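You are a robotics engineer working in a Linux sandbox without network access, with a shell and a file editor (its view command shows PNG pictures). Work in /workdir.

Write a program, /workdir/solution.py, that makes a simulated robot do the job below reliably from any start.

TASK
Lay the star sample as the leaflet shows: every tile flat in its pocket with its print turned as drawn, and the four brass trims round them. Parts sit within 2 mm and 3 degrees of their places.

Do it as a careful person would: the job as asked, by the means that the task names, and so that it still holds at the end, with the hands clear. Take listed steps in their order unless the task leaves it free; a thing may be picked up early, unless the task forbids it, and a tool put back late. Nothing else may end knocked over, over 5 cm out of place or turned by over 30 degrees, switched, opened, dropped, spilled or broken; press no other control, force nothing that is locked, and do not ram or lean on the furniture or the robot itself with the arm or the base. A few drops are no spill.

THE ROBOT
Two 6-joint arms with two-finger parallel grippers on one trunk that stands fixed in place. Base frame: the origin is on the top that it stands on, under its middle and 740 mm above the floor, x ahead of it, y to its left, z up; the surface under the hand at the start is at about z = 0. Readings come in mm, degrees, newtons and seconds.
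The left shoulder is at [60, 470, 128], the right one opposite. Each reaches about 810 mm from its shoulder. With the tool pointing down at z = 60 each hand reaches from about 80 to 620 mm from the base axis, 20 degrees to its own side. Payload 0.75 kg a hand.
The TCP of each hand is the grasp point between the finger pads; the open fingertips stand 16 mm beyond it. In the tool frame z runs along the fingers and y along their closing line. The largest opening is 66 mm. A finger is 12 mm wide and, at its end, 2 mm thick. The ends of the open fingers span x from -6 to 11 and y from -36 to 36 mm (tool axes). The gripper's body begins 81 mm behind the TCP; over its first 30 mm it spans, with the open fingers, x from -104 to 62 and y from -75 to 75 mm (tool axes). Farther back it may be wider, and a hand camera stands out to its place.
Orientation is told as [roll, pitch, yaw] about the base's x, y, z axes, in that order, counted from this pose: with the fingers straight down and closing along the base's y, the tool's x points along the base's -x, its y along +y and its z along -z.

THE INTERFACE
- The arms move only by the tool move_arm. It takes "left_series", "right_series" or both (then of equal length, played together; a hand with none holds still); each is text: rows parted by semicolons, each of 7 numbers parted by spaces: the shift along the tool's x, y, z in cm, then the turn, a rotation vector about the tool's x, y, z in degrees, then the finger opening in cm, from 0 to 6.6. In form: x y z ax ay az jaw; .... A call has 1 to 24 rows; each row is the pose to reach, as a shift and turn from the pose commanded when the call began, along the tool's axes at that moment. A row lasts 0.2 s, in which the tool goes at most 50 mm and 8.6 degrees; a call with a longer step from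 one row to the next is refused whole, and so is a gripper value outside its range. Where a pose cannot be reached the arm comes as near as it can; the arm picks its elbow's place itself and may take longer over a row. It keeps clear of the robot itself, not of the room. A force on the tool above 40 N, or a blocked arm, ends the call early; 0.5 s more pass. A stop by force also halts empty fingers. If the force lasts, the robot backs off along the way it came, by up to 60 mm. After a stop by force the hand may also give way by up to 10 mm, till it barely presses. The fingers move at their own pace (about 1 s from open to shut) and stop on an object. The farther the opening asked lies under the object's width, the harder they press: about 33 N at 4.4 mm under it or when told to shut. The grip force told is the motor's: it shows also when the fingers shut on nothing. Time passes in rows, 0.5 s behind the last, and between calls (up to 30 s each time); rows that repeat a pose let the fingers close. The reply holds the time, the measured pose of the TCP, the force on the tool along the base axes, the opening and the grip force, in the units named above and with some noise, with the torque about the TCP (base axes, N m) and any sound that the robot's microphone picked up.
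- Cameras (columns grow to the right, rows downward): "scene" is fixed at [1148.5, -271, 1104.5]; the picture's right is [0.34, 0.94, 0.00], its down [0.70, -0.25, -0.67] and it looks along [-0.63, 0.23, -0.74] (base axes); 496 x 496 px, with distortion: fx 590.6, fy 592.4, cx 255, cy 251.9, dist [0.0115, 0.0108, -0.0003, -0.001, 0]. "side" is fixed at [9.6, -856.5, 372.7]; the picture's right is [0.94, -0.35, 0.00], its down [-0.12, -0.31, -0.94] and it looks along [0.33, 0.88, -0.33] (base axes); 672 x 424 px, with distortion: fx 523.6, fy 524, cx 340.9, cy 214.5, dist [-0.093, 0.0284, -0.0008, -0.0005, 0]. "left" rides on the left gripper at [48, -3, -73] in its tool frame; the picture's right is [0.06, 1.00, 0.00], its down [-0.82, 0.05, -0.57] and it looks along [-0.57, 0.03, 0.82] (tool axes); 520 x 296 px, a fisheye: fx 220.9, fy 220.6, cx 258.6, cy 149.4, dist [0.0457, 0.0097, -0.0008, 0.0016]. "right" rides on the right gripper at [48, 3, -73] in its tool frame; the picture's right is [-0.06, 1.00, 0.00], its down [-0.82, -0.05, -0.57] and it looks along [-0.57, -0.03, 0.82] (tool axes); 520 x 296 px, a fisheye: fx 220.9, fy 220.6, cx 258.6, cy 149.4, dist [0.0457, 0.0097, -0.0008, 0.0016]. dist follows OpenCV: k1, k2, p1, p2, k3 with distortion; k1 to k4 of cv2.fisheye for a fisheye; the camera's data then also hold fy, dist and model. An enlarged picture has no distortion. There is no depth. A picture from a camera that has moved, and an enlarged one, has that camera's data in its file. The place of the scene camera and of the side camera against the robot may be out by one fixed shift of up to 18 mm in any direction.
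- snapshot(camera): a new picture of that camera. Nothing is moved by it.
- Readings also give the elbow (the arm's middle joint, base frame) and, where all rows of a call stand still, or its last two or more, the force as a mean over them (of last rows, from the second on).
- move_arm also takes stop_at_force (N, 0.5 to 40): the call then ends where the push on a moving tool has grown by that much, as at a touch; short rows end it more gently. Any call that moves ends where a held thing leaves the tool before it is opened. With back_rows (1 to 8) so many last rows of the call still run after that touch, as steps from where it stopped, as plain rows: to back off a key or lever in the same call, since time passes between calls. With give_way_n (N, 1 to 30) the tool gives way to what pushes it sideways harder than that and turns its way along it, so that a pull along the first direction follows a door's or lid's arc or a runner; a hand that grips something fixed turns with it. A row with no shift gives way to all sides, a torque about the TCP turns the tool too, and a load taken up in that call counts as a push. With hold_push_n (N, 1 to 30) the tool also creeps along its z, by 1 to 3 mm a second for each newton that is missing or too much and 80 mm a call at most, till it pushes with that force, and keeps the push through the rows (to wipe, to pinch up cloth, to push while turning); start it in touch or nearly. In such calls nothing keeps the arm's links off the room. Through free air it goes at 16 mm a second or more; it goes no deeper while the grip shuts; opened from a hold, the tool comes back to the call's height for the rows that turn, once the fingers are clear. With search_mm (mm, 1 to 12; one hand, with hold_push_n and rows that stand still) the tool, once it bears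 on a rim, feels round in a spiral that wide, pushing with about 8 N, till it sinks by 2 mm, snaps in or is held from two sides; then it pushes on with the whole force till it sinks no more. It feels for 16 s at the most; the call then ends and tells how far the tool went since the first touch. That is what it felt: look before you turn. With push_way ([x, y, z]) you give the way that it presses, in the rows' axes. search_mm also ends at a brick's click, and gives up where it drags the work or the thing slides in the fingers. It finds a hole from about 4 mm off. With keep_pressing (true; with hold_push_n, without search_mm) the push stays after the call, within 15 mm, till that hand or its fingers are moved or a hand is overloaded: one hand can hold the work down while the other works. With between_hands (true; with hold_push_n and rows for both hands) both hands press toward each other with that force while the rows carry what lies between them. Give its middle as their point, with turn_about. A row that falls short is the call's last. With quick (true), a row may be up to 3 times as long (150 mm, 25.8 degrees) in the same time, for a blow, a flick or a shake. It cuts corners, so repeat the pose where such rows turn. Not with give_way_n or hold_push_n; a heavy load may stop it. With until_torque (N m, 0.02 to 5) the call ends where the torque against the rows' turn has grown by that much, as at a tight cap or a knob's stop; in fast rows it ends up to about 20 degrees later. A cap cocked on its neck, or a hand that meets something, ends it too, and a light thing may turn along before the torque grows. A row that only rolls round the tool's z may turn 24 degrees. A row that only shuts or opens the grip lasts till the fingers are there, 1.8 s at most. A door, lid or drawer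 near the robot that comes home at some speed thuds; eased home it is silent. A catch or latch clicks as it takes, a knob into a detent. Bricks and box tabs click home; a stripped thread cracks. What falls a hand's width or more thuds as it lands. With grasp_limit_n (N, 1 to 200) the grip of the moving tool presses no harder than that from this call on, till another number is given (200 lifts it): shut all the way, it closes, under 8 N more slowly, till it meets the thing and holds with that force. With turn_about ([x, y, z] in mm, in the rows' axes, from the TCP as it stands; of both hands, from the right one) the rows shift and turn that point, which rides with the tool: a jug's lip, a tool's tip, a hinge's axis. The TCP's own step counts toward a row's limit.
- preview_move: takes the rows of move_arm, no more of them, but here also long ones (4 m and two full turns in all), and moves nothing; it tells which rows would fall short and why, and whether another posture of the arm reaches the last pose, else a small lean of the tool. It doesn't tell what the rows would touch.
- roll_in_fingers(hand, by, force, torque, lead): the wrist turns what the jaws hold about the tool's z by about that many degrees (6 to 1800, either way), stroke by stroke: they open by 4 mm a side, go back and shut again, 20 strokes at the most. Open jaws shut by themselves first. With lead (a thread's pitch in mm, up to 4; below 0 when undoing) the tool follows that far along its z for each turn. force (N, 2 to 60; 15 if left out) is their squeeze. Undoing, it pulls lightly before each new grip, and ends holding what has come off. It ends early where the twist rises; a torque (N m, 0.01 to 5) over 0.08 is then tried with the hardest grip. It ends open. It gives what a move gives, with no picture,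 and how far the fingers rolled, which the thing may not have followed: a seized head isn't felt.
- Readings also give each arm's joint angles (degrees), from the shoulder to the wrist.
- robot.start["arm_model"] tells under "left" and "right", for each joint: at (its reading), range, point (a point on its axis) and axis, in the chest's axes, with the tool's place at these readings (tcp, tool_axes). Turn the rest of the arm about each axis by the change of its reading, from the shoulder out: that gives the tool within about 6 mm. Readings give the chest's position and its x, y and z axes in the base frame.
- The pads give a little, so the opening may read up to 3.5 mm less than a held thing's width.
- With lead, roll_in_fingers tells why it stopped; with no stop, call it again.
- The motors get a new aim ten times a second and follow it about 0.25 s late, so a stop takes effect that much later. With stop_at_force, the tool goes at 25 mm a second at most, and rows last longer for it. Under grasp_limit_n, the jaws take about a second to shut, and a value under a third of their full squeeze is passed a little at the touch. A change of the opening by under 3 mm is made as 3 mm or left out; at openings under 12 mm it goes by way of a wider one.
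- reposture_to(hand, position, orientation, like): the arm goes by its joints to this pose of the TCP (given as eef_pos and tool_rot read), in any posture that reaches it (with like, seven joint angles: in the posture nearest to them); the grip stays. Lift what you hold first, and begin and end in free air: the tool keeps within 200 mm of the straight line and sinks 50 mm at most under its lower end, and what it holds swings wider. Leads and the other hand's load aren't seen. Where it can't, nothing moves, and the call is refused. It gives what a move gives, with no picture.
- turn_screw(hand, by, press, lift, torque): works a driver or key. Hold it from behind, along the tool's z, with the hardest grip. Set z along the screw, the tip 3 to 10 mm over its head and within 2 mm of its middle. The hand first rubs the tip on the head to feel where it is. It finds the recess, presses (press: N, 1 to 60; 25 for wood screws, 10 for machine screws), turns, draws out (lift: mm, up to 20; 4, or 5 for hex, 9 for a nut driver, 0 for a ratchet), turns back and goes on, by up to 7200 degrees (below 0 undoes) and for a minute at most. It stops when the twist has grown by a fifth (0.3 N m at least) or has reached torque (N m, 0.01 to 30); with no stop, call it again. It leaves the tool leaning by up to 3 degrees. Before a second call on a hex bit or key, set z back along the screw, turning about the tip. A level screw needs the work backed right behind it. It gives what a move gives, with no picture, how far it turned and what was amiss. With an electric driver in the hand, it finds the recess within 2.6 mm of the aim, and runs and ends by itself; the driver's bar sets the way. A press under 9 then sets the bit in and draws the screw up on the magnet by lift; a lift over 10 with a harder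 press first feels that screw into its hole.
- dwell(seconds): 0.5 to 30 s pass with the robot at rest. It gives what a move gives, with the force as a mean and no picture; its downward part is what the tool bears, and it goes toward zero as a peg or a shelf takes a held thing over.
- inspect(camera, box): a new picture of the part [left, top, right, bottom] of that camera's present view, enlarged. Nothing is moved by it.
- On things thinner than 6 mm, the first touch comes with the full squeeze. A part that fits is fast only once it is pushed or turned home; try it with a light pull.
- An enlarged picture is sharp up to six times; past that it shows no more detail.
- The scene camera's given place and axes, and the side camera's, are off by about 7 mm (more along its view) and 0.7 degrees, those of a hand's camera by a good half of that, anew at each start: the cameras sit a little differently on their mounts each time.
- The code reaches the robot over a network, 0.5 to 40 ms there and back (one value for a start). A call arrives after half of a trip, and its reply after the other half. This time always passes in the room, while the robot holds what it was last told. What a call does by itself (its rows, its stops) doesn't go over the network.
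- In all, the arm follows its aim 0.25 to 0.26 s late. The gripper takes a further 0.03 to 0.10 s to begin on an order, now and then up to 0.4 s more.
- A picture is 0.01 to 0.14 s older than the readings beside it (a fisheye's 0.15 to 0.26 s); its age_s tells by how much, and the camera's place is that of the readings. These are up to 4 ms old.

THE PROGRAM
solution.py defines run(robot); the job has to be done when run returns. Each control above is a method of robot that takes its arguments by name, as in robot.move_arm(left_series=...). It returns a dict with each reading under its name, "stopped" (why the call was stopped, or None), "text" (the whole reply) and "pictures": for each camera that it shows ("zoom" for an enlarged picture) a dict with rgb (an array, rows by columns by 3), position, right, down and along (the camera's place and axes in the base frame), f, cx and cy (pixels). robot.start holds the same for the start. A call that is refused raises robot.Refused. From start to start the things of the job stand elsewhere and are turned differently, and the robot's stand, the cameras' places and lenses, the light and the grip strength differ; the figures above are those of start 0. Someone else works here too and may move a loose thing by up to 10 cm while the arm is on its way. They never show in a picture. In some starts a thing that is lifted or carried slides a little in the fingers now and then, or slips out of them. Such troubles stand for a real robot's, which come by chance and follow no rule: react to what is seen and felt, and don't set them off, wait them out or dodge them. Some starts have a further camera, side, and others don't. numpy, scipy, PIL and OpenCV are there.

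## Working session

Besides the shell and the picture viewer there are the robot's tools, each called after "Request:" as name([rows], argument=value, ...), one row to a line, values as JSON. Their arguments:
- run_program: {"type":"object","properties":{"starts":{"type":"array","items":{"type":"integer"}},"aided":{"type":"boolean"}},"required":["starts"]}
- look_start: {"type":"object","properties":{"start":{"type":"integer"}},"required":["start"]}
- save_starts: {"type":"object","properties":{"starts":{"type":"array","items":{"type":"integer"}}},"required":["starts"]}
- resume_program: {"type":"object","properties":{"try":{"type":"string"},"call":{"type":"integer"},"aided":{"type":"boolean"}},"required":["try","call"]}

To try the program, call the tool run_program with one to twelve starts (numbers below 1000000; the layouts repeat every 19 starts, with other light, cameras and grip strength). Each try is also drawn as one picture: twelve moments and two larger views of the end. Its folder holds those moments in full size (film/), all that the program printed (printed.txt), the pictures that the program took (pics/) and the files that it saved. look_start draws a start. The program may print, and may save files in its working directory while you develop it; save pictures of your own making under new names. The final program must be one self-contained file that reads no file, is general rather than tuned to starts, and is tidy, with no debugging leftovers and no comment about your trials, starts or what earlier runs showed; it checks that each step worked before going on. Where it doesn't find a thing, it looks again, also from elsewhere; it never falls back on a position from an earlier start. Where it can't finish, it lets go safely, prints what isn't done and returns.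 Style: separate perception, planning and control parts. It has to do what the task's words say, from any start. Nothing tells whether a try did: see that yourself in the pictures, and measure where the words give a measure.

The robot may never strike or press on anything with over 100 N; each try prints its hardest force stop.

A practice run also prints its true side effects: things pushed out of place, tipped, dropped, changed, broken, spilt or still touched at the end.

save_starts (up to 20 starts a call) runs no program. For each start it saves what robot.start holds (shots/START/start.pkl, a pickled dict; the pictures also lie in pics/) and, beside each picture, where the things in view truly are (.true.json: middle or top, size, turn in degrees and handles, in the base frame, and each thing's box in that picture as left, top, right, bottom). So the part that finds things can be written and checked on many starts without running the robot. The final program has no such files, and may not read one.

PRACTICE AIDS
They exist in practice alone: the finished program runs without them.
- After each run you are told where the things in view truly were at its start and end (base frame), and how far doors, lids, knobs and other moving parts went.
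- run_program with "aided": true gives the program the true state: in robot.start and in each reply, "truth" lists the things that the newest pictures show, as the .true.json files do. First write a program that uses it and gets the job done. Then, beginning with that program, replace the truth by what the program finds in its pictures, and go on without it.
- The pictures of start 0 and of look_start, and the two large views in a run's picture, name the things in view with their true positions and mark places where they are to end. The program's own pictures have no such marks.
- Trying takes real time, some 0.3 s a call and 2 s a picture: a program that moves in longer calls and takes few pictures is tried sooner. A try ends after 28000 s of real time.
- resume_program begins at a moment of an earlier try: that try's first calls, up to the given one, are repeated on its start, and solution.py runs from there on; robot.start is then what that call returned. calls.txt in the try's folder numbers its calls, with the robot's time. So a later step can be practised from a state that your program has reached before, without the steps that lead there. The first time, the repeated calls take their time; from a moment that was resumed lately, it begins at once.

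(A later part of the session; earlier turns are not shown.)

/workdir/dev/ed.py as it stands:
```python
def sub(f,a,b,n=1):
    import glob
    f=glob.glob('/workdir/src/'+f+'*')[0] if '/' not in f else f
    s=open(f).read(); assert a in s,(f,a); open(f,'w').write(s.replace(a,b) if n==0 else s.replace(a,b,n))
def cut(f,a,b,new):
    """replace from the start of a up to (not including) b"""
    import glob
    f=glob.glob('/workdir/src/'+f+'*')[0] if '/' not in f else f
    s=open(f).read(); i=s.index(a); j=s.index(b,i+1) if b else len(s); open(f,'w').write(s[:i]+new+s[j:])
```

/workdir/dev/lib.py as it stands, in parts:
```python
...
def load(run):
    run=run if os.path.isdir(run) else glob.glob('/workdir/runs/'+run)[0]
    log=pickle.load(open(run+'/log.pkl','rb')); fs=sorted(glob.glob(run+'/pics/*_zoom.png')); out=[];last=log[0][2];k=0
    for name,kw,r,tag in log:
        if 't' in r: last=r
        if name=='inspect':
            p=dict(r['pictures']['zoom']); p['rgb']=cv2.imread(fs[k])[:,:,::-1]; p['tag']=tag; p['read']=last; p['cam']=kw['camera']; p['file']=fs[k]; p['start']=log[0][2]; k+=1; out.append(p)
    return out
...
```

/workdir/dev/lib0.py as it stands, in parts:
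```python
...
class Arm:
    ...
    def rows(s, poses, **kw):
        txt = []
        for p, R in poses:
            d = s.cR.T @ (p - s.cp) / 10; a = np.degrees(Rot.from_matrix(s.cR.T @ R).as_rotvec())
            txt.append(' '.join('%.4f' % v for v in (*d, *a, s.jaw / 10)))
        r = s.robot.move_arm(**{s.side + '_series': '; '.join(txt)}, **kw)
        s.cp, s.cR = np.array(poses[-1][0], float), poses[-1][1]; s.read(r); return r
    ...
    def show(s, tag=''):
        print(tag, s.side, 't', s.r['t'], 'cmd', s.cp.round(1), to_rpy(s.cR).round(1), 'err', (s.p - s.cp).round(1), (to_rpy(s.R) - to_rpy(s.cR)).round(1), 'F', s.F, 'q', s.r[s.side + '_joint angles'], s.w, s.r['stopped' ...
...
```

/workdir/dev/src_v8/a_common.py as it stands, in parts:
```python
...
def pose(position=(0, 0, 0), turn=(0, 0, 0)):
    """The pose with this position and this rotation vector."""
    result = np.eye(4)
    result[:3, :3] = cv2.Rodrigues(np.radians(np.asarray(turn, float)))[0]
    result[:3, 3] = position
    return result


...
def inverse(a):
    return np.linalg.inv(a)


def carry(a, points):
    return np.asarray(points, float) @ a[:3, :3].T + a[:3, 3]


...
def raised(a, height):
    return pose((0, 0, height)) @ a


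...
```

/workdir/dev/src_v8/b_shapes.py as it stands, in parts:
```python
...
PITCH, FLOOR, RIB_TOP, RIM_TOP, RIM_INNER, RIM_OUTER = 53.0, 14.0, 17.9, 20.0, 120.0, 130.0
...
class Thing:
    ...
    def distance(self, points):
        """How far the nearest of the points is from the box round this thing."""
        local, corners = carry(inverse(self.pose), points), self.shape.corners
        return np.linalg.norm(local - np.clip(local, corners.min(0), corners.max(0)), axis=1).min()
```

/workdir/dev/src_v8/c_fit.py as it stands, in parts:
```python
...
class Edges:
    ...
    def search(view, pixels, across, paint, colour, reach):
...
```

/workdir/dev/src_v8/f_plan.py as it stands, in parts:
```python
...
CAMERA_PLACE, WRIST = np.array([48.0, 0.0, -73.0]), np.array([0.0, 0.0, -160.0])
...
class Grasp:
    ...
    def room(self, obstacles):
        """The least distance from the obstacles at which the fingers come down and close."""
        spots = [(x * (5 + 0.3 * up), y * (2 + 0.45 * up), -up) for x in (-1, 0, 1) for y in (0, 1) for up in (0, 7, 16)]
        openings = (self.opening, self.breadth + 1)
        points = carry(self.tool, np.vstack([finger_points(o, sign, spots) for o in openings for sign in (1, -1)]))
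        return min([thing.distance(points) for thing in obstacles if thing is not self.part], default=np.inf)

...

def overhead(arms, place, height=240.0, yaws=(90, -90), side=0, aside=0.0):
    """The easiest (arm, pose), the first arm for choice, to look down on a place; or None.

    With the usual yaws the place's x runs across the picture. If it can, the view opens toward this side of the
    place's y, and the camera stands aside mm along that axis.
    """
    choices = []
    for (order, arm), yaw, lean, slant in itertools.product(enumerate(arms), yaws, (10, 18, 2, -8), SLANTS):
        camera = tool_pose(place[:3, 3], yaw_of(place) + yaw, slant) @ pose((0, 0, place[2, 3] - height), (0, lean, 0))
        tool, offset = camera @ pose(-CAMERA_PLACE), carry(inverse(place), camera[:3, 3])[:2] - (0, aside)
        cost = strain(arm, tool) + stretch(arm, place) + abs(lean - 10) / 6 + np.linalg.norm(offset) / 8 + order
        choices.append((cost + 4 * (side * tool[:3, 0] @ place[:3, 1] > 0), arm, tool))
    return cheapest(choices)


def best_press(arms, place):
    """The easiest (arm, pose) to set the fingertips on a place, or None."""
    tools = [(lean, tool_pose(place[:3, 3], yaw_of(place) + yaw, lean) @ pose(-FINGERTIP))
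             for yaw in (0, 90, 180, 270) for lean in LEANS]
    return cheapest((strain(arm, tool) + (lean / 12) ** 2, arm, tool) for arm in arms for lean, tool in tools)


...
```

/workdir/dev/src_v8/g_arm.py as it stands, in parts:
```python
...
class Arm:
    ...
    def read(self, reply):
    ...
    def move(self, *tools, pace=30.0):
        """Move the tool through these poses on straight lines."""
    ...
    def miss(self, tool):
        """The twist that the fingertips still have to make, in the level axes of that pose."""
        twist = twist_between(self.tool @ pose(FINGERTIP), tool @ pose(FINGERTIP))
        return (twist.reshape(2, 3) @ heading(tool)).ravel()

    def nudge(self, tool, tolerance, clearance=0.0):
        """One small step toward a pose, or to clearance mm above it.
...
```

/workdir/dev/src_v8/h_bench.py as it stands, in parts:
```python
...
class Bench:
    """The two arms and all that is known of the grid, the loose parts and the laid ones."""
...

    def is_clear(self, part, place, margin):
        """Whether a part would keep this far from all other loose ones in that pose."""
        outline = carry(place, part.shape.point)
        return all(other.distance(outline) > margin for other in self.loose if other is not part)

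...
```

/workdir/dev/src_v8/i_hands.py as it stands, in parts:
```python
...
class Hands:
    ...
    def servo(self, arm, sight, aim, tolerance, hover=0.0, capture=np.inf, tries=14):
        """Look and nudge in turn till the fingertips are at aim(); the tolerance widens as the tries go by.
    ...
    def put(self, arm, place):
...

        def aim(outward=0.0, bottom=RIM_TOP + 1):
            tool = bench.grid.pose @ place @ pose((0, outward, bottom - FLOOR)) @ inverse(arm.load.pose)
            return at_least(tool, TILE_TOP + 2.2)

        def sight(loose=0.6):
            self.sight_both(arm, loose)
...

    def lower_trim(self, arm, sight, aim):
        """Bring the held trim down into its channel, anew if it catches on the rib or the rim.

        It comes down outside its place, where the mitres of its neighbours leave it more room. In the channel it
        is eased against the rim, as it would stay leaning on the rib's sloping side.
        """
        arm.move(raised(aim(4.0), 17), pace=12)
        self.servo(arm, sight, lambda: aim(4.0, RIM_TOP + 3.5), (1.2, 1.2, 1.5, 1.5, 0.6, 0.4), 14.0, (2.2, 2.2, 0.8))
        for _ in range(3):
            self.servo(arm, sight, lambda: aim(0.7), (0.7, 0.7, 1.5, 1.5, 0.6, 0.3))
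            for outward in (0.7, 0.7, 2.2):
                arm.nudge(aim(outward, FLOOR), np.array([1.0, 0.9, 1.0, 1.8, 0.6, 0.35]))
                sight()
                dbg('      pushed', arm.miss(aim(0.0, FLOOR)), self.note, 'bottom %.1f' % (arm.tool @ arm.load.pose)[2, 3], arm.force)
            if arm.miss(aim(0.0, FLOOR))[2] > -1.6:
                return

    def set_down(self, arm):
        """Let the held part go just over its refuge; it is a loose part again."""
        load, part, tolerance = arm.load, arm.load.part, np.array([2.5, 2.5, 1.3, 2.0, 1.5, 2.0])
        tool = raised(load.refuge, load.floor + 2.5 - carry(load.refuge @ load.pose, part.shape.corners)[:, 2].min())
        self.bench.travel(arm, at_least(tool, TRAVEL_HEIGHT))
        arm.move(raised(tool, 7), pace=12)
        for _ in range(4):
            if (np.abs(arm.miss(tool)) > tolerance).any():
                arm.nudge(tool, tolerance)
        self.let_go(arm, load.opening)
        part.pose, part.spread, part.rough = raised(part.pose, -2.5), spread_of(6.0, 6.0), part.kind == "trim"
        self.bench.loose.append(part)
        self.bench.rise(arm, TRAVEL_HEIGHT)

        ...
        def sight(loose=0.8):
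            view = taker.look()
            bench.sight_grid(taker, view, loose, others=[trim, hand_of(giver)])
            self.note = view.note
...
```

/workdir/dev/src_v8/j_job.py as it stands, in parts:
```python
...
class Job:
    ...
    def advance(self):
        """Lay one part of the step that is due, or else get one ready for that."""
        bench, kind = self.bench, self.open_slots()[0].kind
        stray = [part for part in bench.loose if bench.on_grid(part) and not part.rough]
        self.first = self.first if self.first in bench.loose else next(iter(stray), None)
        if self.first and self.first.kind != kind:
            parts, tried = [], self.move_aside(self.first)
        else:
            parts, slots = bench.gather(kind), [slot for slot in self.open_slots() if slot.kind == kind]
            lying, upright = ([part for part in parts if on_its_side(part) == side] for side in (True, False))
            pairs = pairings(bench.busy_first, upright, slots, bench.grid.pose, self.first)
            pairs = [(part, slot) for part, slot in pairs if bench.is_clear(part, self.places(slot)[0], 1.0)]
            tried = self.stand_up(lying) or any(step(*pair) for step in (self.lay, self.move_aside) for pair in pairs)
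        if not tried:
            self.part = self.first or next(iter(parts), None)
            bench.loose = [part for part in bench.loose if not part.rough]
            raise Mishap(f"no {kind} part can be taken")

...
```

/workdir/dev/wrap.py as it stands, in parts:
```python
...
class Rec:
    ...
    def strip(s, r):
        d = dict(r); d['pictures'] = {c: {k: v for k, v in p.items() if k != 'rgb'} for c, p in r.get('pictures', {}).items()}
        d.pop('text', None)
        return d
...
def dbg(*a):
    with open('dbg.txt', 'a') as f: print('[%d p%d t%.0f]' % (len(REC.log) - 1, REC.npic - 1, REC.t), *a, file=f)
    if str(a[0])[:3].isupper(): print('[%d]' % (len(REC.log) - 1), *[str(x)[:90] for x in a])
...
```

```bash
cd /workdir/dev; cat > t36.py <<'E'
from lib import *
class R: pass
r=R(); r.start=pickle.load(open('/workdir/shots/4/start.pkl','rb')); b=Bench(r)
src=open('/workdir/src/f_plan.py').read(); i=src.index('def overhead'); j=src.index('def best_press')
def variant(leans):
    d=dict(globals()); exec(src[i:j].replace('(10, 18, 2, -8)',repr(leans)),d); return d['overhead']
for leans in ((10,18,2,-8),(10,18,2),(10,18,2,26)):
    f=variant(leans); print(leans)
    for x in (560,480,400,320,240,160,100):
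        row=''
        for y in (0,100,200,300,400,500,600):
            for yaw in (0,45,90):
                P=pose((x,y,20),(0,0,yaw)); c=f(b.arms,P)
                if c is None: row+=' X'; continue
                T=c[1]; cam=carry(T,CAMERA_PLACE); d=(P[:3,3]-cam)@T[:3,:3]; a=np.degrees(np.arctan2(-d[0],d[2]))
                row+=' '+('-' if a<-3 else '.' if a<6 else 'o')
            row+=' |'
        print('%4d'%x,row)
E
python3 t36.py
```

```text
(10, 18, 2, -8)
 560  . - o | o o o | o o o | . o o | . o o | . o o | . o o |
 480  o o o | o . o | o o o | o o o | o o o | o o - | o o o |
 400  o o o | o o o | o o o | o o o | o o o | o o o | o o o |
 320  o o o | o . o | o o o | o o o | o o o | o o o | o o o |
 240  o o o | o o o | o o o | o o o | o o o | o o o | o o o |
 160  o o o | o o o | o o o | o o o | o o o | o o o | o o o |
 100  . o o | o o o | o o o | o o o | o o o | o o o | o o o |
(10, 18, 2)
 560  . X o | o o o | o o o | . o o | . o o | . o o | . o o |
 480  o o o | o . o | o o o | o o o | o o o | o o o | o o o |
 400  o o o | o o o | o o o | o o o | o o o | o o o | o o o |
 320  o o o | o . o | o o o | o o o | o o o | o o o | o o o |
 240  o o o | o o o | o o o | o o o | o o o | o o o | o o o |
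 160  o o o | o o o | o o o | o o o | o o o | o o o | o o o |
 100  . o o | o o o | o o o | o o o | o o o | o o o | o o o |
(10, 18, 2, 26)
 560  . X o | o o o | o o o | . o o | . o o | . o o | . o o |
 480  o o o | o . o | o o o | o o o | o o o | o o o | o o o |
 400  o o o | o o o | o o o | o o o | o o o | o o o | o o o |
 320  o o o | o . o | o o o | o o o | o o o | o o o | o o o |
 240  o o o | o o o | o o o | o o o | o o o | o o o | o o o |
 160  o o o | o o o | o o o | o o o | o o o | o o o | o o o |
 100  . o o | o o o | o o o | o o o | o o o | o o o | o o o |
```

```bash
cd /workdir/dev; python3 - <<'E'
from ed import *
sub('f_','(10, 18, 2, -8)','(10, 18, 2)')
E
sed -n '331,402p' ../runs/030_start61/dbg.txt | cut -c1-215
```

```text
[771 p309 t1324] NOT SEATED
[778 p312 t1338]    study [ 326.33 -153.02] 1736/0.81/0.91/-0/22 1727/0.82/0.87/-0/22 1511/0.45/0.96/-30/22 1414/0.84/0.26/0/25 1385/0.07/0.98/61/23 1356/0.95/0.58/0/15 (array([ 326.42, -154.01,   21.69]), np.float6
[778 p312 t1338] right the trim of step 6 at (-0, -114) mm from the grid's middle from [ 326.5  -154.01   12.69] yaw 0 lean 10 gap 2.5 shift 45 slot yaw 180
[780 p313 t1347]    end part 0.87 seen [-0.01 -0.4   1.1  -0.    0.08  0.13] -> [ 0.02 -0.41  0.2 ] z 12.1 tilt 0.4
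[782 p314 t1350]    above part 0.93 seen [ 1.16  0.47  0.75 -0.01 -1.38  0.02] -> [2.64 0.31 0.32] z 12.1 tilt 0.5
[784 p315 t1352]       miss [ 0.2   0.43 -8.46 -0.26 -0.22  0.19] part 0.99 seen [-0.   -0.16 -0.13  0.    0.33 -0.08] -> [-0.06 -0.14 -0.03] z 12.1 tilt 0.5
[786 p316 t1354]       miss [-0.97 -0.94 -1.18 -0.59 -0.36  0.2 ] part 0.92 seen [ 0.33 -0.03  0.34 -0.01 -1.15 -0.11] -> [ 0.45 -0.07  0.42] z 11.8 tilt 0.9
[788 p317 t1356]       miss [-0.72  0.6  -0.28  0.28  0.3  -0.01] part 0.93 seen [ 0.05  0.06  0.06 -0.   -0.45 -0.06] -> [0.11 0.01 0.12] z 11.6 tilt 1.0
[789 p317 t1357]    gripped 11.3 [45.42  0.   38.64] [1.26 0.5  0.94 0.4  0.77 0.6 ] [ 0.6  0.4 -0.1]
[791 p318 t1359]    lifted held 0.79 seen [-0.67 -0.12 -0.89 -0.01 -0.3  -0.03] -> [-0.2  -0.08 -0.21 -0.17]
[794 p319 t1367]    over held 0.87 seen [-1.02 -0.07 -0.94 -0.01 -0.44  0.07] -> [-0.2  -0.1  -0.25 -0.22] grid 0.91 [ 1.19 -1.54 -0.71 -0.06]
[796 p320 t1368]       miss [ -0.75  -0.13 -11.84  -0.2    0.03   0.12] held 0.88 seen [-0.28 -0.19 -0.08 -0.03 -0.06 -0.  ] -> [ 0.02 -0.14 -0.04  0.  ] grid 0.86 [0.57 0.01 0.35 0.03]
[798 p321 t1371]       miss [ 1.59  1.94 -7.63  0.4  -0.64  0.09] held 0.88 seen [-0.02 -0.37  0.18 -0.05 -0.05  0.12] -> [ 0.05 -0.28 -0.04 -0.01] grid 0.88 [-0.5  -0.03 -0.09 -0.08]
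[800 p322 t1373]       miss [ 1.66  2.2  -7.23  0.1  -0.45  0.14] held 0.88 seen [-0.65 -0.36 -0.32 -0.07 -0.28  0.15] -> [-0.09 -0.29 -0.14 -0.13] grid 0.90 [ 0.01 -0.04 -0.08  0.  ]
[802 p323 t1375]       miss [ -0.22   0.97 -14.18   0.36  -0.34  -0.2 ] held 0.92 seen [-0.47 -0.37 -0.29 -0.07 -0.28  0.13] -> [ 0.03 -0.31 -0.07 -0.04] grid 0.89 [-0.21 -0.   -0.06  0.03]
[804 p324 t1377]       miss [ 1.34  1.3  -6.15 -0.2  -0.48 -0.06] held 0.89 seen [-0.   -0.49  0.09 -0.08  0.03 -0.03] -> [ 0.05 -0.39 -0.08  0.02] grid 0.87 [-0.38 -1.18  0.03 -0.09]
[806 p325 t1378]       miss [ 2.04  2.52 -6.1  -0.29 -0.43 -0.06] held 0.89 seen [ 0.04 -0.54 -0.06 -0.09 -0.03 -0.03] -> [ 0.06 -0.42 -0.08  0.  ] grid 0.89 [-0.08  0.1  -0.14  0.05]
[808 p326 t1380]       miss [ -0.53   1.21 -13.71  -2.12   1.05  -0.09] held 0.91 seen [ 0.01 -0.57  0.02 -0.09  0.06 -0.19] -> [ 0.04 -0.45 -0.1   0.04] grid 0.82 [-0.02  1.28  0.33 -0.08]
[810 p327 t1382]       miss [ 1.23  2.09 -6.28  0.1  -0.55 -0.09] held 0.87 seen [ 0.07 -0.63 -0.33 -0.09 -0.04 -0.12] -> [ 0.08 -0.5  -0.12  0.02] grid 0.89 [ 0.64 -0.29  0.3  -0.01]
[812 p328 t1384]       miss [ 1.39  2.23 -6.24 -0.16 -0.52 -0.1 ] held 0.81 seen [ 0.26 -0.62 -0.13 -0.1   0.05 -0.07] -> [ 0.11 -0.5  -0.1   0.04] grid 0.90 [-0.07 -0.    0.09  0.04]
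[814 p329 t1386]       miss [ -1.17   1.19 -13.83  -1.91   0.34  -0.23] held 0.92 seen [-0.41 -0.62 -0.49 -0.1  -0.07 -0.24] -> [-0.04 -0.51 -0.21 -0.02] grid 0.82 [-0.01 -0.14 -0.26  0.08]
[816 p330 t1388]       miss [-0.37  2.4  -6.23  0.71 -0.25  0.01] held 0.91 seen [-0.17 -0.62 -0.1  -0.1  -0.06 -0.12] -> [ 0.03 -0.48 -0.11 -0.  ] grid 0.84 [ 0.22  0.24  0.21 -0.07]
[818 p331 t1390]       miss [ -0.06   0.36 -14.3    0.75  -0.75  -0.06] held 0.91 seen [ 0.05 -0.61 -0.38 -0.1  -0.02 -0.12] -> [ 0.09 -0.51 -0.14  0.03] grid 0.89 [-0.13  0.13  0.01  0.05]
[820 p332 t1392]       miss [ 0.73  1.29 -5.77  0.13 -0.44  0.15] held 0.91 seen [-0.24 -0.65 -0.79 -0.1  -0.11 -0.19] -> [-0.   -0.55 -0.26 -0.06] grid 0.88 [ 0.13 -0.3   0.15  0.  ]
[822 p333 t1394]       miss [ 0.98  1.3  -5.46 -0.05 -0.46 -0.09] held 0.89 seen [ 0.02 -0.45 -0.63 -0.1  -0.15  0.03] -> [ 0.12 -0.4  -0.14 -0.01] grid 0.88 [ 0.03 -0.08  0.02 -0.03]
[823 p333 t1395] MISHAP the hand does not settle
[840 p336 t1430]    study [ 330.58 -155.  ] 1915/1.00/0.98/-0/23 1871/0.79/0.97/-0/21 1683/0.55/1.00/30/23 1542/0.81/0.43/-0/25 1472/0.08/0.97/61/22 1463/0.19/0.89/60/22 (array([ 334.3 , -153.95,   23.09]), np.float
[840 p336 t1430] FOUND ('trim', array([ 334.3 , -153.95,   23.09]), 0, 0)
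[840 p336 t1430] right the trim of step 6 at (-0, -114) mm from the grid's middle from [ 334.28 -153.95   14.09] yaw 0 lean 0 gap 5.0 shift 0 slot yaw 180
[842 p337 t1439]    end part 0.95 seen [-0.01 -0.4   1.29 -0.   -0.41 -0.36] -> [-0.37 -0.3   0.23] z 14.0 tilt 0.2
[844 p338 t1442]    above part 0.96 seen [ 0.35  0.51  0.63 -0.01 -1.19 -0.14] -> [0.67 0.33 0.69] z 13.4 tilt 0.8
[846 p339 t1444]       miss [ 0.91  1.8  -1.78  0.94 -1.1   0.08] part 0.95 seen [ 0.15  0.43  0.16 -0.01 -0.83 -0.11] -> [0.04 0.32 0.37] z 12.9 tilt 1.2
[848 p340 t1445]       miss [-0.09  0.15  4.19  0.72 -1.07 -0.18] part 0.94 seen [-0.01  0.2  -0.15  0.   -0.05 -0.12] -> [-0.02  0.14 -0.08] z 12.8 tilt 1.2
[850 p341 t1447]       miss [-0.69 -0.39  0.04  0.24 -0.69  0.03] part 0.94 seen [ 0.05  0.15 -0.01 -0.   -0.37 -0.05] -> [0.04 0.1  0.07] z 12.7 tilt 1.3
[851 p341 t1448]    gripped 11.3 [ 2.79  0.   29.58] [1.2  0.5  0.92 0.4  0.63 0.6 ] [-1.3 -1.9  1.7]
[853 p342 t1450]    lifted held 0.94 seen [ 0.57  0.08  1.37  0.    0.45 -0.04] -> [0.14 0.14 0.33 0.26]
[856 p343 t1458]    over held 0.78 seen [ 0.35  0.07  0.1   0.01  0.44 -0.37] -> [0.05 0.07 0.06 0.16] grid 0.80 [ 1.08 -0.72 -0.1  -0.18]
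[858 p344 t1460]       miss [-1.02 -0.76 -9.7  -0.57  0.79 -0.01] held 0.90 seen [-0.06 -0.08 -0.48 -0.   -0.12 -0.27] -> [-0.02 -0.08 -0.11 -0.05] grid 0.77 [-0.17 -0.34  0.16 -0.01]
[860 p345 t1462]       miss [ 1.39  1.52 -7.18  1.07 -0.59  0.01] held 0.92 seen [-0.43 -0.35 -0.89 -0.03 -0.53 -0.06] -> [-0.04 -0.33 -0.25 -0.21] grid 0.68 [-0.   -0.31 -0.05  0.11]
[862 p346 t1463]       miss [ 1.47  1.62 -6.5   0.75 -0.05  0.06] held 0.94 seen [-0.66 -0.39 -1.32 -0.05 -0.75 -0.08] -> [-0.14 -0.44 -0.49 -0.43] grid 0.68 [ 0.02 -0.01 -0.12  0.01]
[864 p347 t1464]       miss [ 1.55  1.92 -6.2  -0.25 -0.67  0.03] held 0.93 seen [-0.44 -0.44 -1.14 -0.07 -0.65 -0.1 ] -> [-0.06 -0.46 -0.36 -0.23] grid 0.70 [-0.05  0.1   0.04  0.01]
[864 p347 t1464] MISHAP the hand has come down on something
[879 p350 t1497]    study [ 327.49 -155.37] 2231/0.99/0.96/-90/26 2182/0.93/0.98/90/26 1999/0.88/0.93/27/26 1762/0.86/0.92/-27/27 1687/0.97/0.35/-60/24 1646/1.00/0.00/90/14 (array([ 330.12, -154.47,   26.28]), np.fl
[879 p350 t1497] FOUND ('trim', array([ 330.12, -154.47,   26.28]), 0, 0)
[879 p350 t1497] STAND UP right [ 330.18 -163.47   26.28] 180 10 5.0 to [169.73 -42.7    0.  ]
[883 p351 t1519]    end part 1.00 seen [ 3.59 -0.34  1.23 -0.   -0.28  0.  ] -> [ 3.67 -0.29  0.44] z 20.0 tilt 0.3
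[885 p352 t1522]    above part 0.93 seen [ 0.02 -0.28  1.35 -0.    0.55 -0.03] -> [ 0.01 -0.14  0.21] z 20.1 tilt 0.4
[887 p353 t1524]       miss [-3.6  -3.51 -0.67 -1.16  0.83 -0.05] part 0.93 seen [ 0.    0.15  0.19 -0.    0.46 -0.17] -> [0.01 0.17 0.11] z 20.0 tilt 0.5
[889 p354 t1526]       miss [ 1.1  -0.21  0.32  0.45  0.69 -0.24] part 0.92 seen [-0.   -0.09 -0.17 -0.    0.47 -0.02] -> [ 0.01 -0.07 -0.02] z 19.9 tilt 0.5
[890 p354 t1528]    gripped 13.1 [19.23  9.   21.74] [0.74 0.5  0.9  0.4  0.71 0.6 ] [-2.  -0.2  5.4]
[891 p354 t1530] MISHAP the fingers did not close on the part as they should
[901 p357 t1550]    study [ 328.82 -153.04] 1907/0.98/0.97/-90/27 1899/0.96/0.97/90/27 1716/0.93/0.92/28/26 1632/0.85/0.91/-29/26 1594/0.95/0.39/-60/25 1517/0.96/0.40/-90/17 (array([ 331.87, -154.75,   26.94]), np.f
[901 p357 t1550] FOUND ('trim', array([ 331.87, -154.75,   26.94]), 0, 0)
[901 p357 t1550] STAND UP right [ 331.93 -163.75   26.94] 180 10 7.0 to [169.73 -42.7    0.  ]
[905 p358 t1572]    end part 1.00 seen [ 1.75 -0.3   2.09 -0.   -0.21 -0.02] -> [ 1.79 -0.22  0.71] z 21.5 tilt 0.1
[907 p359 t1574]    above part 0.94 seen [ 0.   -0.2   1.29  0.   -0.07  0.02] -> [-0.   -0.1   0.17] z 21.7 tilt 0.1
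[909 p360 t1577]       miss [-2.98 -4.05 -1.89 -1.12  0.94 -0.14] part 0.92 seen [ 0.01 -0.06  0.82 -0.    0.39  0.02] -> [ 0.   -0.02  0.24] z 21.8 tilt 0.1
[911 p361 t1579]       miss [ 0.54  0.5  -9.06  0.52 -0.25  0.  ] part 0.93 seen [ 0.   -0.05  0.65 -0.    0.3  -0.01] -> [ 0.   -0.02  0.14] z 21.9 tilt 0.1
[913 p362 t1581]       miss [-0.95 -0.18  3.62 -0.32  0.62 -0.07] part 0.92 seen [-0.01  0.25 -0.56 -0.    0.48 -0.04] -> [ 0.01  0.18 -0.14] z 21.7 tilt 0.2
[915 p363 t1582]       miss [-0.38  0.36  0.96  0.07  0.37 -0.11] part 0.91 seen [-0.01  0.06 -0.5  -0.    0.48 -0.  ] -> [ 0.    0.03 -0.1 ] z 21.6 tilt 0.2
[916 p363 t1584]    gripped 13.1 [-15.63   9.    14.27] [0.82 0.5  0.83 0.4  0.64 0.6 ] [-0.6 -0.5  2.7]
[917 p363 t1585] MISHAP the fingers did not close on the part as they should
[927 p366 t1605]    study [ 331.67 -152.8 ] 1802/0.99/0.97/-90/27 1628/0.91/0.91/27/26 1576/0.89/0.88/90/28 1549/0.86/0.99/-28/27 1448/0.98/0.38/-90/16 1440/0.92/0.43/-90/17 (array([ 332.67, -154.63,   26.97]), np.f
[927 p366 t1605] FOUND ('trim', array([ 332.67, -154.63,   26.97]), 0, 0)
[927 p366 t1605] STAND UP right [ 332.69 -163.63   26.97] 180 18 7.0 to [169.73 -42.7    0.  ]
[931 p367 t1627]    end part 0.99 seen [ 1.57 -0.55  2.21 -0.01 -0.41  0.14] -> [ 1.92 -0.39  0.73] z 21.7 tilt 0.0
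[933 p368 t1630]    above part 0.93 seen [ 0.01 -0.25  1.05  0.    0.52 -0.07] -> [ 0.   -0.09  0.09] z 21.7 tilt 0.1
[935 p369 t1632]       miss [-1.18 -3.58 -3.09 -1.21  0.42 -0.13] part 0.92 seen [ 0.    0.29  0.37 -0.    0.43 -0.39] -> [0.04 0.34 0.12] z 21.5 tilt 0.2
[937 p370 t1634]       miss [-0.22 -1.35  2.69 -1.06  0.34 -0.38] part 0.93 seen [-0.   -0.06 -0.46 -0.    0.   -0.06] -> [ 0.01 -0.05 -0.13] z 21.4 tilt 0.2
[939 p371 t1636]       miss [-0.34  0.11 -0.95 -0.5  -0.04 -0.04] part 0.93 seen [-0.   -0.28  0.04 -0.   -0.   -0.12] -> [-0.  -0.2  0. ] z 21.4 tilt 0.2
[940 p371 t1637]    gripped 12.2 [19.52  9.   25.  ] [0.79 0.5  0.86 0.4  0.65 0.6 ] [-0.9 -1.7  2.4]
[941 p371 t1638] MISHAP the fingers did not close on the part as they should
```

```bash
cd /workdir/dev; ls ../runs | sed 's/_start.*//' | uniq -c | tail -12 | tr '\n' ' '; echo; grep -B1 "NOT SEATED" ../runs/02[6-9]_*/dbg.txt ../runs/030_*/dbg.txt | grep misfit | grep -v start61 | cut -c9-130; grep -B13 "p218 t810.*misfit" ../runs/030_start56/dbg.txt | cut -c1-250; head -1 ../runs/030_start61/dbg.txt | cut -c1-100
```

```text
      4 019       1 020       1 021       1 022       4 023       6 024       6 025       1 026       6 027      12 028      12 029      12 030 
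027_start23/dbg.txt-[626 p270 t825]    misfit [0.05 1.65] [ 0.    1.37  0.05 -0.    0.02 -0.13] grid 0.88 [-0.22 -0.08 -0.
027_start23/dbg.txt-[669 p291 t872]    misfit [0.05 1.66] [ 0.    1.38  0.07 -0.    0.   -0.13] grid 0.90 [-0.17  0.   -0.
027_start23/dbg.txt-[718 p315 t922]    misfit [0.05 1.71] [ 0.    1.42  0.07 -0.    0.01 -0.14] grid 0.90 [-0.17 -0.01 -0.
027_start23/dbg.txt-[757 p334 t964]    misfit [0.05 1.74] [ 0.    1.41  0.05 -0.    0.02 -0.15] grid 0.90 [-0.24 -0.11 -0.
028_start18/dbg.txt-[819 p324 t1275]    misfit [0.68 1.69] [-0.22  0.96  0.45 -0.    0.24 -0.19] grid 0.84 [-0.16  0.04  0
028_start18/dbg.txt-[856 p342 t1314]    misfit [0.43 1.62] [ 0.07  0.98  0.3  -0.   -0.14 -0.3 ] grid 0.84 [-0.1   0.05  0
028_start26/dbg.txt-[502 p211 t704]    misfit [0.74 1.36] [ 0.2   0.62  0.33 -0.   -0.38  0.16] grid 0.90 [-0.07 -0.13 -0.
028_start26/dbg.txt-[551 p231 t770]    misfit [0.24 1.38] [-0.4   0.46  0.18  0.   -0.33  0.29] grid 0.92 [-0.12 -0.23 -0.
028_start29/dbg.txt-[633 p266 t903]    misfit [0.25 1.66] [ 0.    1.02  0.33 -0.    0.07 -0.24] grid 0.89 [-0.15 -0.07  0.
028_start29/dbg.txt-[670 p284 t944]    misfit [0.25 1.64] [ 0.    1.05  0.35 -0.    0.07 -0.21] grid 0.87 [-0.08 -0.09  0.
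028_start29/dbg.txt-[707 p302 t984]    misfit [0.29 1.7 ] [ 0.    1.    0.35 -0.    0.11 -0.25] grid 0.89 [-0.16 -0.04  0.
028_start29/dbg.txt-[746 p316 t1048]    misfit [7.02 1.66] [ 6.06  0.97 -0.15 -0.   -0.89 -0.61] grid 0.89 [-0.17 -0.06  0
029_start55/dbg.txt-[151 p54 t250]    misfit [3.86 5.2 ] [ 0.04  1.49  3.33  0.68 -0.92 -7.55] grid 0.91 [-0.05 -0.02  0.0
030_start56/dbg.txt-[533 p218 t810]    misfit [inf inf] [ 0.51  0.22 -0.22 -0.   -0.52 -1.36] grid 0.76 [-0.   -0.14  0.04
[507 p205 t789]       pushed [-0.45 -0.37 -3.58  0.49 -0.    0.03] held 0.98 seen [ 0.3   0.38  1.68  0.08  0.71 -0.1 ] -> [0.21 0.34 0.43 0.57] grid 0.74 [-0.18 -0.01  0.1   0.02] bottom 18.9 [-0.6  0.8  0.1]
[508 p206 t789]       miss [-0.45  0.32  2.15  0.52  0.01  0.03] held 0.97 seen [ 0.29  0.39  1.67  0.08  0.71 -0.11] -> [0.21 0.35 0.43 0.56] grid 0.76 [-0.01  0.01 -0.02  0.  ]
[510 p207 t791]       miss [-0.03 -0.39  1.9   0.4  -0.08  0.13] held 0.99 seen [ 0.28  0.38  1.68  0.08  0.72 -0.05] -> [0.21 0.36 0.43 0.55] grid 0.78 [ 0.35  0.41 -0.09 -0.04]
[512 p208 t792]       miss [-0.22  1.02  0.56  0.77 -0.04 -0.06] held 0.99 seen [ 0.32  0.39  1.69  0.09  0.72 -0.08] -> [0.29 0.38 0.56 0.71] grid 0.76 [-0.35 -0.48  0.02  0.04]
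[514 p209 t793]       miss [-0.25  0.37  0.58  0.69 -0.01 -0.01] held 0.99 seen [ 0.31  0.36  1.65  0.08  0.79 -0.05] -> [0.28 0.36 0.55 0.71] grid 0.75 [ 0.12  0.14 -0.03  0.04]
[516 p210 t794]       pushed [-1.13  0.59 -3.35  0.81  0.18 -0.09] held 0.98 seen [ 0.35  0.43  1.71  0.08  0.82 -0.18] -> [0.24 0.4  0.48 0.62] grid 0.81 [-0.3  -0.08 -0.18  0.  ] bottom 18.6 [-0.9  2.1  1.1]
[518 p211 t796]       pushed [-1.17  0.66 -3.22  0.74  0.13 -0.06] held 0.98 seen [ 0.32  0.43  1.67  0.09  0.75 -0.26] -> [0.24 0.4  0.48 0.6 ] grid 0.82 [ 0.08  0.01 -0.04  0.01] bottom 18.5 [-1.4  1.1  0. ]
[520 p212 t797]       pushed [-0.96  0.18 -3.17  0.29  0.    0.06] held 0.98 seen [ 0.32  0.36  1.44  0.09  0.7  -0.2 ] -> [0.2  0.33 0.4  0.52] grid 0.79 [-0.1  -0.06 -0.05 -0.03] bottom 18.5 [0.6 0.1 2.5]
[521 p213 t797]       miss [-0.97  0.89  2.57  0.33  0.01  0.07] held 0.98 seen [ 0.37  0.37  1.41  0.08  0.68 -0.19] -> [0.2  0.34 0.4  0.52] grid 0.78 [ 0.01 -0.01 -0.06 -0.  ]
[523 p214 t798]       miss [ 0.22  0.12  1.16  0.26 -0.23  0.03] held 0.99 seen [ 0.19  0.4   1.52  0.08  0.59 -0.19] -> [0.2  0.37 0.44 0.53] grid 0.74 [-0.3   0.35 -0.29  0.06]
[525 p215 t800]       pushed [-0.96  0.21 -3.13  0.29 -0.03  0.08] held 0.99 seen [ 0.32  0.36  1.46  0.08  0.63 -0.16] -> [0.19 0.33 0.4  0.51] grid 0.79 [ 0.64 -0.68  0.2  -0.03] bottom 18.4 [-2.6  3.9  0. ]
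[527 p216 t801]       pushed [-0.91  0.01 -3.01  0.14 -0.07  0.11] held 0.98 seen [ 0.14  0.38  1.4   0.08  0.52 -0.14] -> [0.16 0.33 0.36 0.44] grid 0.79 [-0.12  0.26 -0.03  0.  ] bottom 18.4 [-1.3  1.1  0.8]
[529 p217 t802]       pushed [-0.89 -0.16 -2.94 -0.13 -0.02  0.04] held 0.99 seen [ 0.13  0.39  1.44  0.08  0.47 -0.12] -> [0.15 0.33 0.34 0.42] grid 0.80 [ 0.02 -0.03 -0.14 -0.01] bottom 18.3 [ 0.6 -1.   2.3]
[533 p218 t810]    misfit [inf inf] [ 0.51  0.22 -0.22 -0.   -0.52 -1.36] grid 0.76 [-0.   -0.14  0.04 -0.03]
[22 p7 t51] grid [334.73 -40.52   0.  ] -0.2013705575367857 [array([ 0.6 ,  0.38, -0.42, -1.58,  0.0
```

```bash
cd /workdir/dev; cat > t37.py <<'E'
import glob,re,sys,numpy as np
n=0;rows=[]
for f in sorted(sum((glob.glob('/workdir/runs/%s_*/dbg.txt'%r) for r in sys.argv[1:]),[])):
    cur=[]
    for line in open(f):
        m=re.search(r'pushed \[(.*?)\].*seen \[(.*?)\].*bottom (\S+)',line)
        if m: cur.append((*map(float,m.group(1).split()),float(m.group(2).split()[2]),float(m.group(3))))
        elif cur and ('misfit' in line or 'MISHAP' in line):
            n+=1; rows.append(cur[2] if len(cur)>2 else cur[-1])
            if len(cur)!=3: print(f[14:25],line[:5],' | '.join('%.1f %.1f %.1f y%.2f'%(c[0],c[1],c[2],c[5]) for c in cur),line.split(']',1)[1][:28].strip())
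            cur=[]
print(n,np.round(np.percentile(np.array(rows)[:,2],[5,25,50,75,95]),1))
E
python3 t37.py 027 028 029 030
```

```text
027_start19 [483  0.1 -0.9 0.4 y0.05 misfit [1.2  0.82] [-0.3
027_start19 [527  -0.3 0.5 1.1 y0.02 misfit [0.12 0.58] [ 0.0
027_start19 [562  0.4 1.0 -1.4 y-0.17 misfit [0.48 1.  ] [ 0.3
027_start19 [603  0.2 -0.9 -0.9 y0.00 misfit [0.14 0.63] [ 0.
027_start23 [488  -0.7 -0.8 -0.1 y-0.17 misfit [0.68 0.71] [ 0.2
027_start23 [521  -0.1 0.2 -0.7 y0.04 misfit [1.94 0.64] [ 0.7
027_start23 [579  -0.8 0.1 -0.7 y-0.34 misfit [0.58 0.67] [-0.1
027_start23 [626  0.8 -0.7 0.2 y0.33 misfit [0.05 1.65] [ 0.
027_start23 [669  1.1 -0.4 -0.5 y0.41 misfit [0.05 1.66] [ 0.
027_start23 [718  0.4 -0.3 0.4 y0.28 misfit [0.05 1.71] [ 0.
027_start23 [757  0.7 -0.0 -0.9 y0.29 misfit [0.05 1.74] [ 0.
027_start23 [796  1.0 -0.4 -0.6 y0.17 misfit [0.07 1.44] [ 0.
027_start27 [444  0.4 -1.1 -0.2 y-0.08 misfit [0.82 0.99] [-0.2
027_start27 [490  -0.0 0.3 -0.6 y-0.00 misfit [0.17 0.65] [ 0.0
027_start27 [527  0.6 0.2 -0.6 y0.08 misfit [0.54 0.35] [-0.1
027_start27 [559  0.4 -1.0 -1.1 y-0.11 misfit [0.14 0.52] [-0.
027_start33 [468  -1.6 -1.1 -0.9 y0.11 misfit [0.63 0.48] [ 0.2
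027_start33 [503  0.8 -0.5 -0.7 y0.24 misfit [0.57 0.81] [-0.2
027_start33 [539  0.1 0.6 0.5 y0.12 misfit [1.32 0.58] [ 0.5
027_start33 [579  0.3 -0.6 -0.1 y-0.09 misfit [0.18 0.93] [ 0.
027_start34 [463  0.1 -0.9 -0.8 y-0.08 misfit [0.74 0.09] [ 0.3
027_start34 [501  -0.3 -0.7 -0.6 y-0.09 misfit [0.32 1.06] [ 0.2
027_start34 [535  -0.3 0.5 -0.5 y0.01 misfit [0.11 0.82] [-0.0
027_start34 [579  -0.6 1.1 0.1 y0.16 misfit [0.1 0.7] [-0.
027_start35 [450  -0.6 -1.0 0.2 y-0.12 misfit [1.31 0.66] [ 0.5
027_start35 [490  0.3 -0.6 -0.5 y-0.02 misfit [1.06 0.55] [ 0.5
027_start35 [526  0.8 0.2 -0.7 y0.01 misfit [0.11 0.52] [ 0.
027_start35 [568  -2.0 0.3 -0.6 y-0.16 misfit [0.1  0.76] [ 0.
028_start18 [450  -0.4 0.5 -1.1 y-0.37 misfit [1.21 0.96] [ 0.3
028_start18 [643  0.1 0.8 -0.1 y-0.12 misfit [0.39 0.74] [ 0.0
028_start18 [819  -0.0 0.4 0.9 y0.07 misfit [0.68 1.69] [-0.2
028_start18 [856  0.3 0.3 -0.0 y0.04 misfit [0.43 1.62] [ 0.0
028_start22 [456  -0.3 1.1 -0.6 y0.04 misfit [1.05 1.01] [-0.3
028_start22 [503  0.5 0.5 1.8 y0.07 misfit [0.83 0.38] [-0.2
028_start22 [536  0.2 0.8 0.0 y0.05 misfit [0.91 0.61] [ 0.3
028_start22 [576  -0.6 -0.6 0.1 y-0.61 misfit [0.13 0.77] [-0.
028_start24 [560  0.5 0.5 0.5 y0.28 misfit [1.36 0.5 ] [ 0.5
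028_start24 [674  -0.6 0.9 0.1 y0.08 misfit [0.89 0.52] [-0.2
028_start24 [709  0.0 -0.6 -0.8 y-0.15 misfit [0.4  0.26] [ 0.1
028_start24 [743  0.7 0.2 -0.6 y0.01 misfit [0.09 0.57] [ 0.
028_start25 [484  -0.1 -1.0 -1.1 y-0.11 misfit [0.59 0.84] [-0.
028_start25 [524  1.0 0.5 0.4 y-0.20 misfit [1.37 0.64] [ 0.4
028_start25 [560  -0.7 1.0 -0.6 y0.04 misfit [1.11 0.53] [ 0.4
028_start25 [603  -1.3 0.4 -0.5 y-0.07 misfit [0.09 0.55] [ 0.
028_start26 [466  -0.1 -0.4 -0.2 y0.05 misfit [0.39 0.58] [-0.1
028_start26 [502  0.8 -0.5 -0.4 y0.20 misfit [0.74 1.36] [ 0.2
028_start26 [641  -0.4 0.7 -1.0 y0.17 misfit [1.15 0.29] [-0.4
028_start26 [697  -0.2 -0.8 -0.2 y-0.00 misfit [0.12 0.8 ] [-0.
028_start28 [499  -1.1 -0.1 0.3 y0.04 misfit [0.27 0.78] [-0.0
028_start28 [534  -0.1 0.9 -0.4 y-0.22 misfit [1.36 0.74] [-0.5
028_start28 [588  -0.7 0.8 -0.8 y-0.24 misfit [1.01 0.89] [-0.4
028_start28 [629  0.4 -0.3 -0.7 y0.14 misfit [0.07 0.49] [ 0.
028_start29 [522  -1.0 0.4 -0.5 y0.28 misfit [1.29 0.27] [-0.6
028_start29 [556  -0.8 -0.6 -0.7 y-0.29 misfit [0.83 0.8 ] [ 0.4
028_start29 [596  -0.6 0.9 -1.3 y-0.04 misfit [0.09 0.53] [ 0.
028_start29 [633  0.1 0.6 0.0 y0.38 misfit [0.25 1.66] [ 0.
028_start29 [670  0.4 0.5 -0.2 y0.36 misfit [0.25 1.64] [ 0.
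028_start29 [707  0.4 0.3 -0.7 y0.23 misfit [0.29 1.7 ] [ 0.
028_start29 [793  1.9 -0.0 0.0 y0.14 misfit [0.16 0.97] [ 0.
028_start30 [519  0.1 -0.7 -0.3 y0.10 misfit [0.74 0.75] [ 0.0
028_start30 [563  -0.0 -0.8 -0.0 y0.04 misfit [1.12 0.93] [ 0.3
028_start30 [609  -0.5 -1.8 -2.8 y-0.01 misfit [0.1  0.56] [ 0.0
028_start30 [651  -0.9 -0.3 0.1 y0.12 misfit [0.2  1.28] [ 0.
028_start31 [454  -0.1 -1.2 -1.7 y-0.12 misfit [0.31 1.01] [-0.2
028_start31 [494  0.8 -1.6 -1.1 y0.33 misfit [0.6  1.31] [-0.2
028_start31 [527  0.5 0.7 -1.3 y0.22 misfit [0.28 0.84] [-0.1
028_start31 [574  0.8 -0.1 0.6 y-0.02 misfit [0.11 0.69] [-0.
028_start40 [518  0.7 0.7 -1.4 y0.27 misfit [1.19 1.  ] [ 0.3
028_start40 [560  1.9 -0.9 -0.3 y-0.25 misfit [1.49 1.21] [-0.5
028_start40 [601  -0.5 0.6 -1.0 y0.03 misfit [1.19 0.52] [-0.4
028_start40 [635  0.2 0.5 -1.0 y0.08 misfit [0.11 0.75] [ 0.
030_start56 [533  -0.2 0.1 -3.8 y0.15 | -0.5 -0.2 -3.5 y0.23 | -0.5 -0.4 -3.6 y0.03 | -1.1 0.6 -3.4 y-0.09 | -1.2 0.7 -3.2 y-0.06 | -1.0 0.2 -3.2 y0.06 | -1.0 0.2 -3.1 y0.08 | -0.9 0.0 -3.0 y0.11 | -0.9 -0.2 -2.9 y0.04 misfit [inf inf] [ 0.51
030_start61 [1123 -0.6 -0.4 -3.4 y0.40 | -0.5 -0.3 -3.0 y0.48 | -0.7 -0.3 -2.8 y0.39 | -0.9 -0.5 -2.5 y0.20 | -1.4 -0.1 -1.1 y-0.19 | -1.6 -0.1 -1.1 y0.09 misfit [inf inf] [ 0.  0
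030_start61 [1295 1.3 -1.6 -7.3 y0.29 | 1.7 -1.8 -2.0 y0.13 | 1.3 -1.9 -1.9 y0.02 | -0.3 -0.7 -1.4 y0.19 | -0.3 -0.5 -1.4 y-0.18 | -0.3 -0.7 -1.3 y-0.38 misfit [inf inf] [ 0.  0
030_start63 [569  -0.1 0.5 -1.3 y0.01 | -0.3 0.5 -1.3 y-0.02 | 0.3 0.7 -1.9 y-0.11 | -0.4 0.1 -1.9 y0.11 | -0.4 0.6 -0.9 y-0.15 | -0.2 0.7 -1.2 y-0.18 misfit [0.15 0.92] [ 0.
030_start65 [568  0.2 0.1 -2.1 y-0.08 | 0.3 0.3 -1.8 y-0.21 | 1.1 0.2 -1.7 y-0.21 | 1.0 0.2 1.1 y-0.22 | 1.2 0.2 0.7 y-0.17 | 1.6 0.3 0.4 y-0.21 misfit [0.52 0.95] [ 0.1
030_start67 [626  0.3 1.3 -1.6 y-0.21 | -1.9 0.1 -1.2 y-0.05 | 0.7 1.6 -1.9 y-0.08 | -0.0 -0.8 0.5 y0.08 | 1.0 -0.0 -0.4 y0.02 | 2.5 -0.1 -0.3 y0.01 misfit [0.31 0.51] [-0.0
133 [-1.8 -0.9 -0.5  0.   0.6]
```

```bash
cd /workdir/dev; grep -l Traceback ../runs/02[5-9]*/printed.txt ../runs/030*/printed.txt; python3 - <<'E'
from ed import *
sub('h_','''    def is_clear(self''','''    def abuts(self, part):
        """Whether a loose trim meets a laid one, against which its end does not show."""
        return part.kind == "trim" and any(other.kind == "trim" and other.distance(part.corners) < 4 for other in self.laid)

    def is_clear(self''')
sub('j_','if self.first and self.first.kind != kind:','if self.first and (self.first.kind != kind or bench.abuts(self.first)):')
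sub('i_','''        def aim(outward=0.0, bottom=RIM_TOP + 1):
            tool = bench.grid.pose @ place @ pose((0, outward, bottom - FLOOR)) @ inverse(arm.load.pose)''','''        def aim(along=0.0, outward=0.0, bottom=RIM_TOP + 1):
            tool = bench.grid.pose @ place @ pose((along, outward, bottom - FLOOR)) @ inverse(arm.load.pose)''')
cut('i_','    def lower_trim','    def set_down','''    def lower_trim(self, arm, sight, aim):
        """Bring the held trim down into its channel; if it catches on the rim, anew a little farther along.

        It comes down outside its place, where the mitres of its neighbours leave it more room. In the channel it
        is eased against the rim, as it would stay leaning on the rib's sloping side.
        """
        arm.move(raised(aim(0.0, 4.0), 17), pace=12)
        self.servo(arm, sight, lambda: aim(0.0, 4.0, RIM_TOP + 3.5), (1.2, 1.2, 1.5, 1.5, 0.6, 0.4), 14.0, (2.2, 2.2, 0.8))
        for along in (0.0, 1.2, -1.2, 0.0):
            self.servo(arm, sight, lambda: aim(along, 0.7), (0.7, 0.7, 1.5, 1.5, 0.6, 0.3))
            for outward in (0.7, 0.7, 2.2):
                arm.nudge(aim(along, outward, FLOOR), np.array([1.0, 0.9, 1.0, 1.8, 0.6, 0.35]))
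                sight()
                dbg('      pushed', arm.miss(aim(bottom=FLOOR)), self.note, 'bottom %.1f' % (arm.tool @ arm.load.pose)[2, 3], arm.force)
            if arm.miss(aim(bottom=FLOOR))[2] > -1.6:
                return

''')
E
grep -n "aim(" ../src/i_hands.py | cut -c1-150; awk 'length>120 {print FILENAME": "FNR": "length}' ../src/*.py | wc -l; python3 -c "import pyflakes" ; python3 -c "import pycodestyle"; python3 -c "import vulture"
```

```text
../runs/029_start42/printed.txt
12:        """Look and nudge in turn till the fingertips are at aim(); the tolerance widens as the tries go by.
20:            miss = arm.miss(aim())
30:            arm.nudge(aim(), tolerance, hover * hovers)
118:        def aim(along=0.0, outward=0.0, bottom=RIM_TOP + 1):
124:        bench.travel(arm, at_least(aim(), TRAVEL_HEIGHT))
130:            arm.move(raised(aim(), 10), pace=12)
142:        arm.move(raised(aim(0.0, 4.0), 17), pace=12)
143:        self.servo(arm, sight, lambda: aim(0.0, 4.0, RIM_TOP + 3.5), (1.2, 1.2, 1.5, 1.5, 0.6, 0.4), 14.0, (2.2, 2.2, 0.8))
145:            self.servo(arm, sight, lambda: aim(along, 0.7), (0.7, 0.7, 1.5, 1.5, 0.6, 0.3))
147:                arm.nudge(aim(along, outward, FLOOR), np.array([1.0, 0.9, 1.0, 1.8, 0.6, 0.35]))
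149:                dbg('      pushed', arm.miss(aim(bottom=FLOOR)), self.note, 'bottom %.1f' % (arm.tool @ arm.load.pose)[2, 3], arm.force)
150:            if arm.miss(aim(bottom=FLOOR))[2] > -1.6:
23Traceback (most recent call last):
  File "<string>", line 1, in <module>
    import pyflakes
ModuleNotFoundError: No module named 'pyflakes'
Traceback (most recent call last):
  File "<string>", line 1, in <module>
    import pycodestyle
ModuleNotFoundError: No module named 'pycodestyle'
Traceback (most recent call last):
  File "<string>", line 1, in <module>
    import vulture
ModuleNotFoundError: No module named 'vulture'
```

```bash
cd /workdir/dev; grep -A30 Traceback ../runs/029_start42/printed.txt | grep -v '^    ' | cut -c1-160; grep -n 'dbg\|checkpoint\|record_study\|\.note\|before\b\|\.fits' ../src/*.py | grep -v '^\S*\s*dbg(' | cut -c8-170
```

```text
Traceback (most recent call last):
  File "solution.py", line 2082, in run
  File "solution.py", line 1984, in run
  File "solution.py", line 2007, in finish
  File "solution.py", line 2003, in audit
  File "solution.py", line 1357, in use
  File "solution.py", line 1361, in park
  File "solution.py", line 1370, in rise
  File "solution.py", line 1246, in move
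  File "solution.py", line 1202, in joints_for
<run_path>.Mishap: a pose is out of reach

cpu 384 s, sim 3085 s, calls 1399, pictures 510
c_fit.py:48:        """The corners of that part of a convex solid which lies before the camera."""
c_fit.py:162:        before, peak, after = (change[rows, best + k] for k in (-1, 0, 1))
c_fit.py:163:        fraction = np.clip((before - after) / np.minimum(before - 2 * peak + after, -1e-9) / 2, -1, 1)
d_find.py:253:    identify_trim.fits = fits
f_plan.py:106:        """The pose, turned as for the grasp, that has that end of a trim close before the camera which is on its side."""
f_plan.py:133:    A pose at which something has gone wrong before costs more, so that the next try is made another way.
g_arm.py:108:        for before, after in zip([self.command, *poses], poses):
g_arm.py:109:            step = twist_between(before, after)
g_arm.py:111:            steps += [twisted(before, step * (k + 1) / count) for k in range(count)]
g_arm.py:126:        for before, after in zip(path, path[1:]):
g_arm.py:127:            way = np.where(np.abs(after - before) > 0.01, np.sign(after - before), way)
g_arm.py:128:            rows += [self.lead(joints, way) for joints in ([after] if rows else [before, after])]
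h_bench.py:44:        """The free poses in which a part can be put down for a while: before or behind the grid, or on a board."""
h_bench.py:159:        view.note = 'grid %.2f %s' % (share, jump[[0, 1, 2, 5]])
h_bench.py:193:                record_study(self, view, slanted, place, known, seen)
i_hands.py:18:            self.note = ''
i_hands.py:35:        bench, view, before = self.bench, arm.look(box), part.pose
i_hands.py:47:        self.note = 'part %.2f seen %s -> %s z %.1f tilt %.1f' % (edges.share(1.8), twist_between(before, seen.pose), twist_between(before, part.pose
i_hands.py:69:        self.note = 'held %.2f seen %s -> %s' % (edges.share(1.8), twist_between(load.known.pose, inverse(view.tool) @ seen.pose), twist_between(load
i_hands.py:76:        self.note += ' ' + view.note
i_hands.py:184:            self.note = view.note
j_job.py:39:                    checkpoint(self.bench)
```

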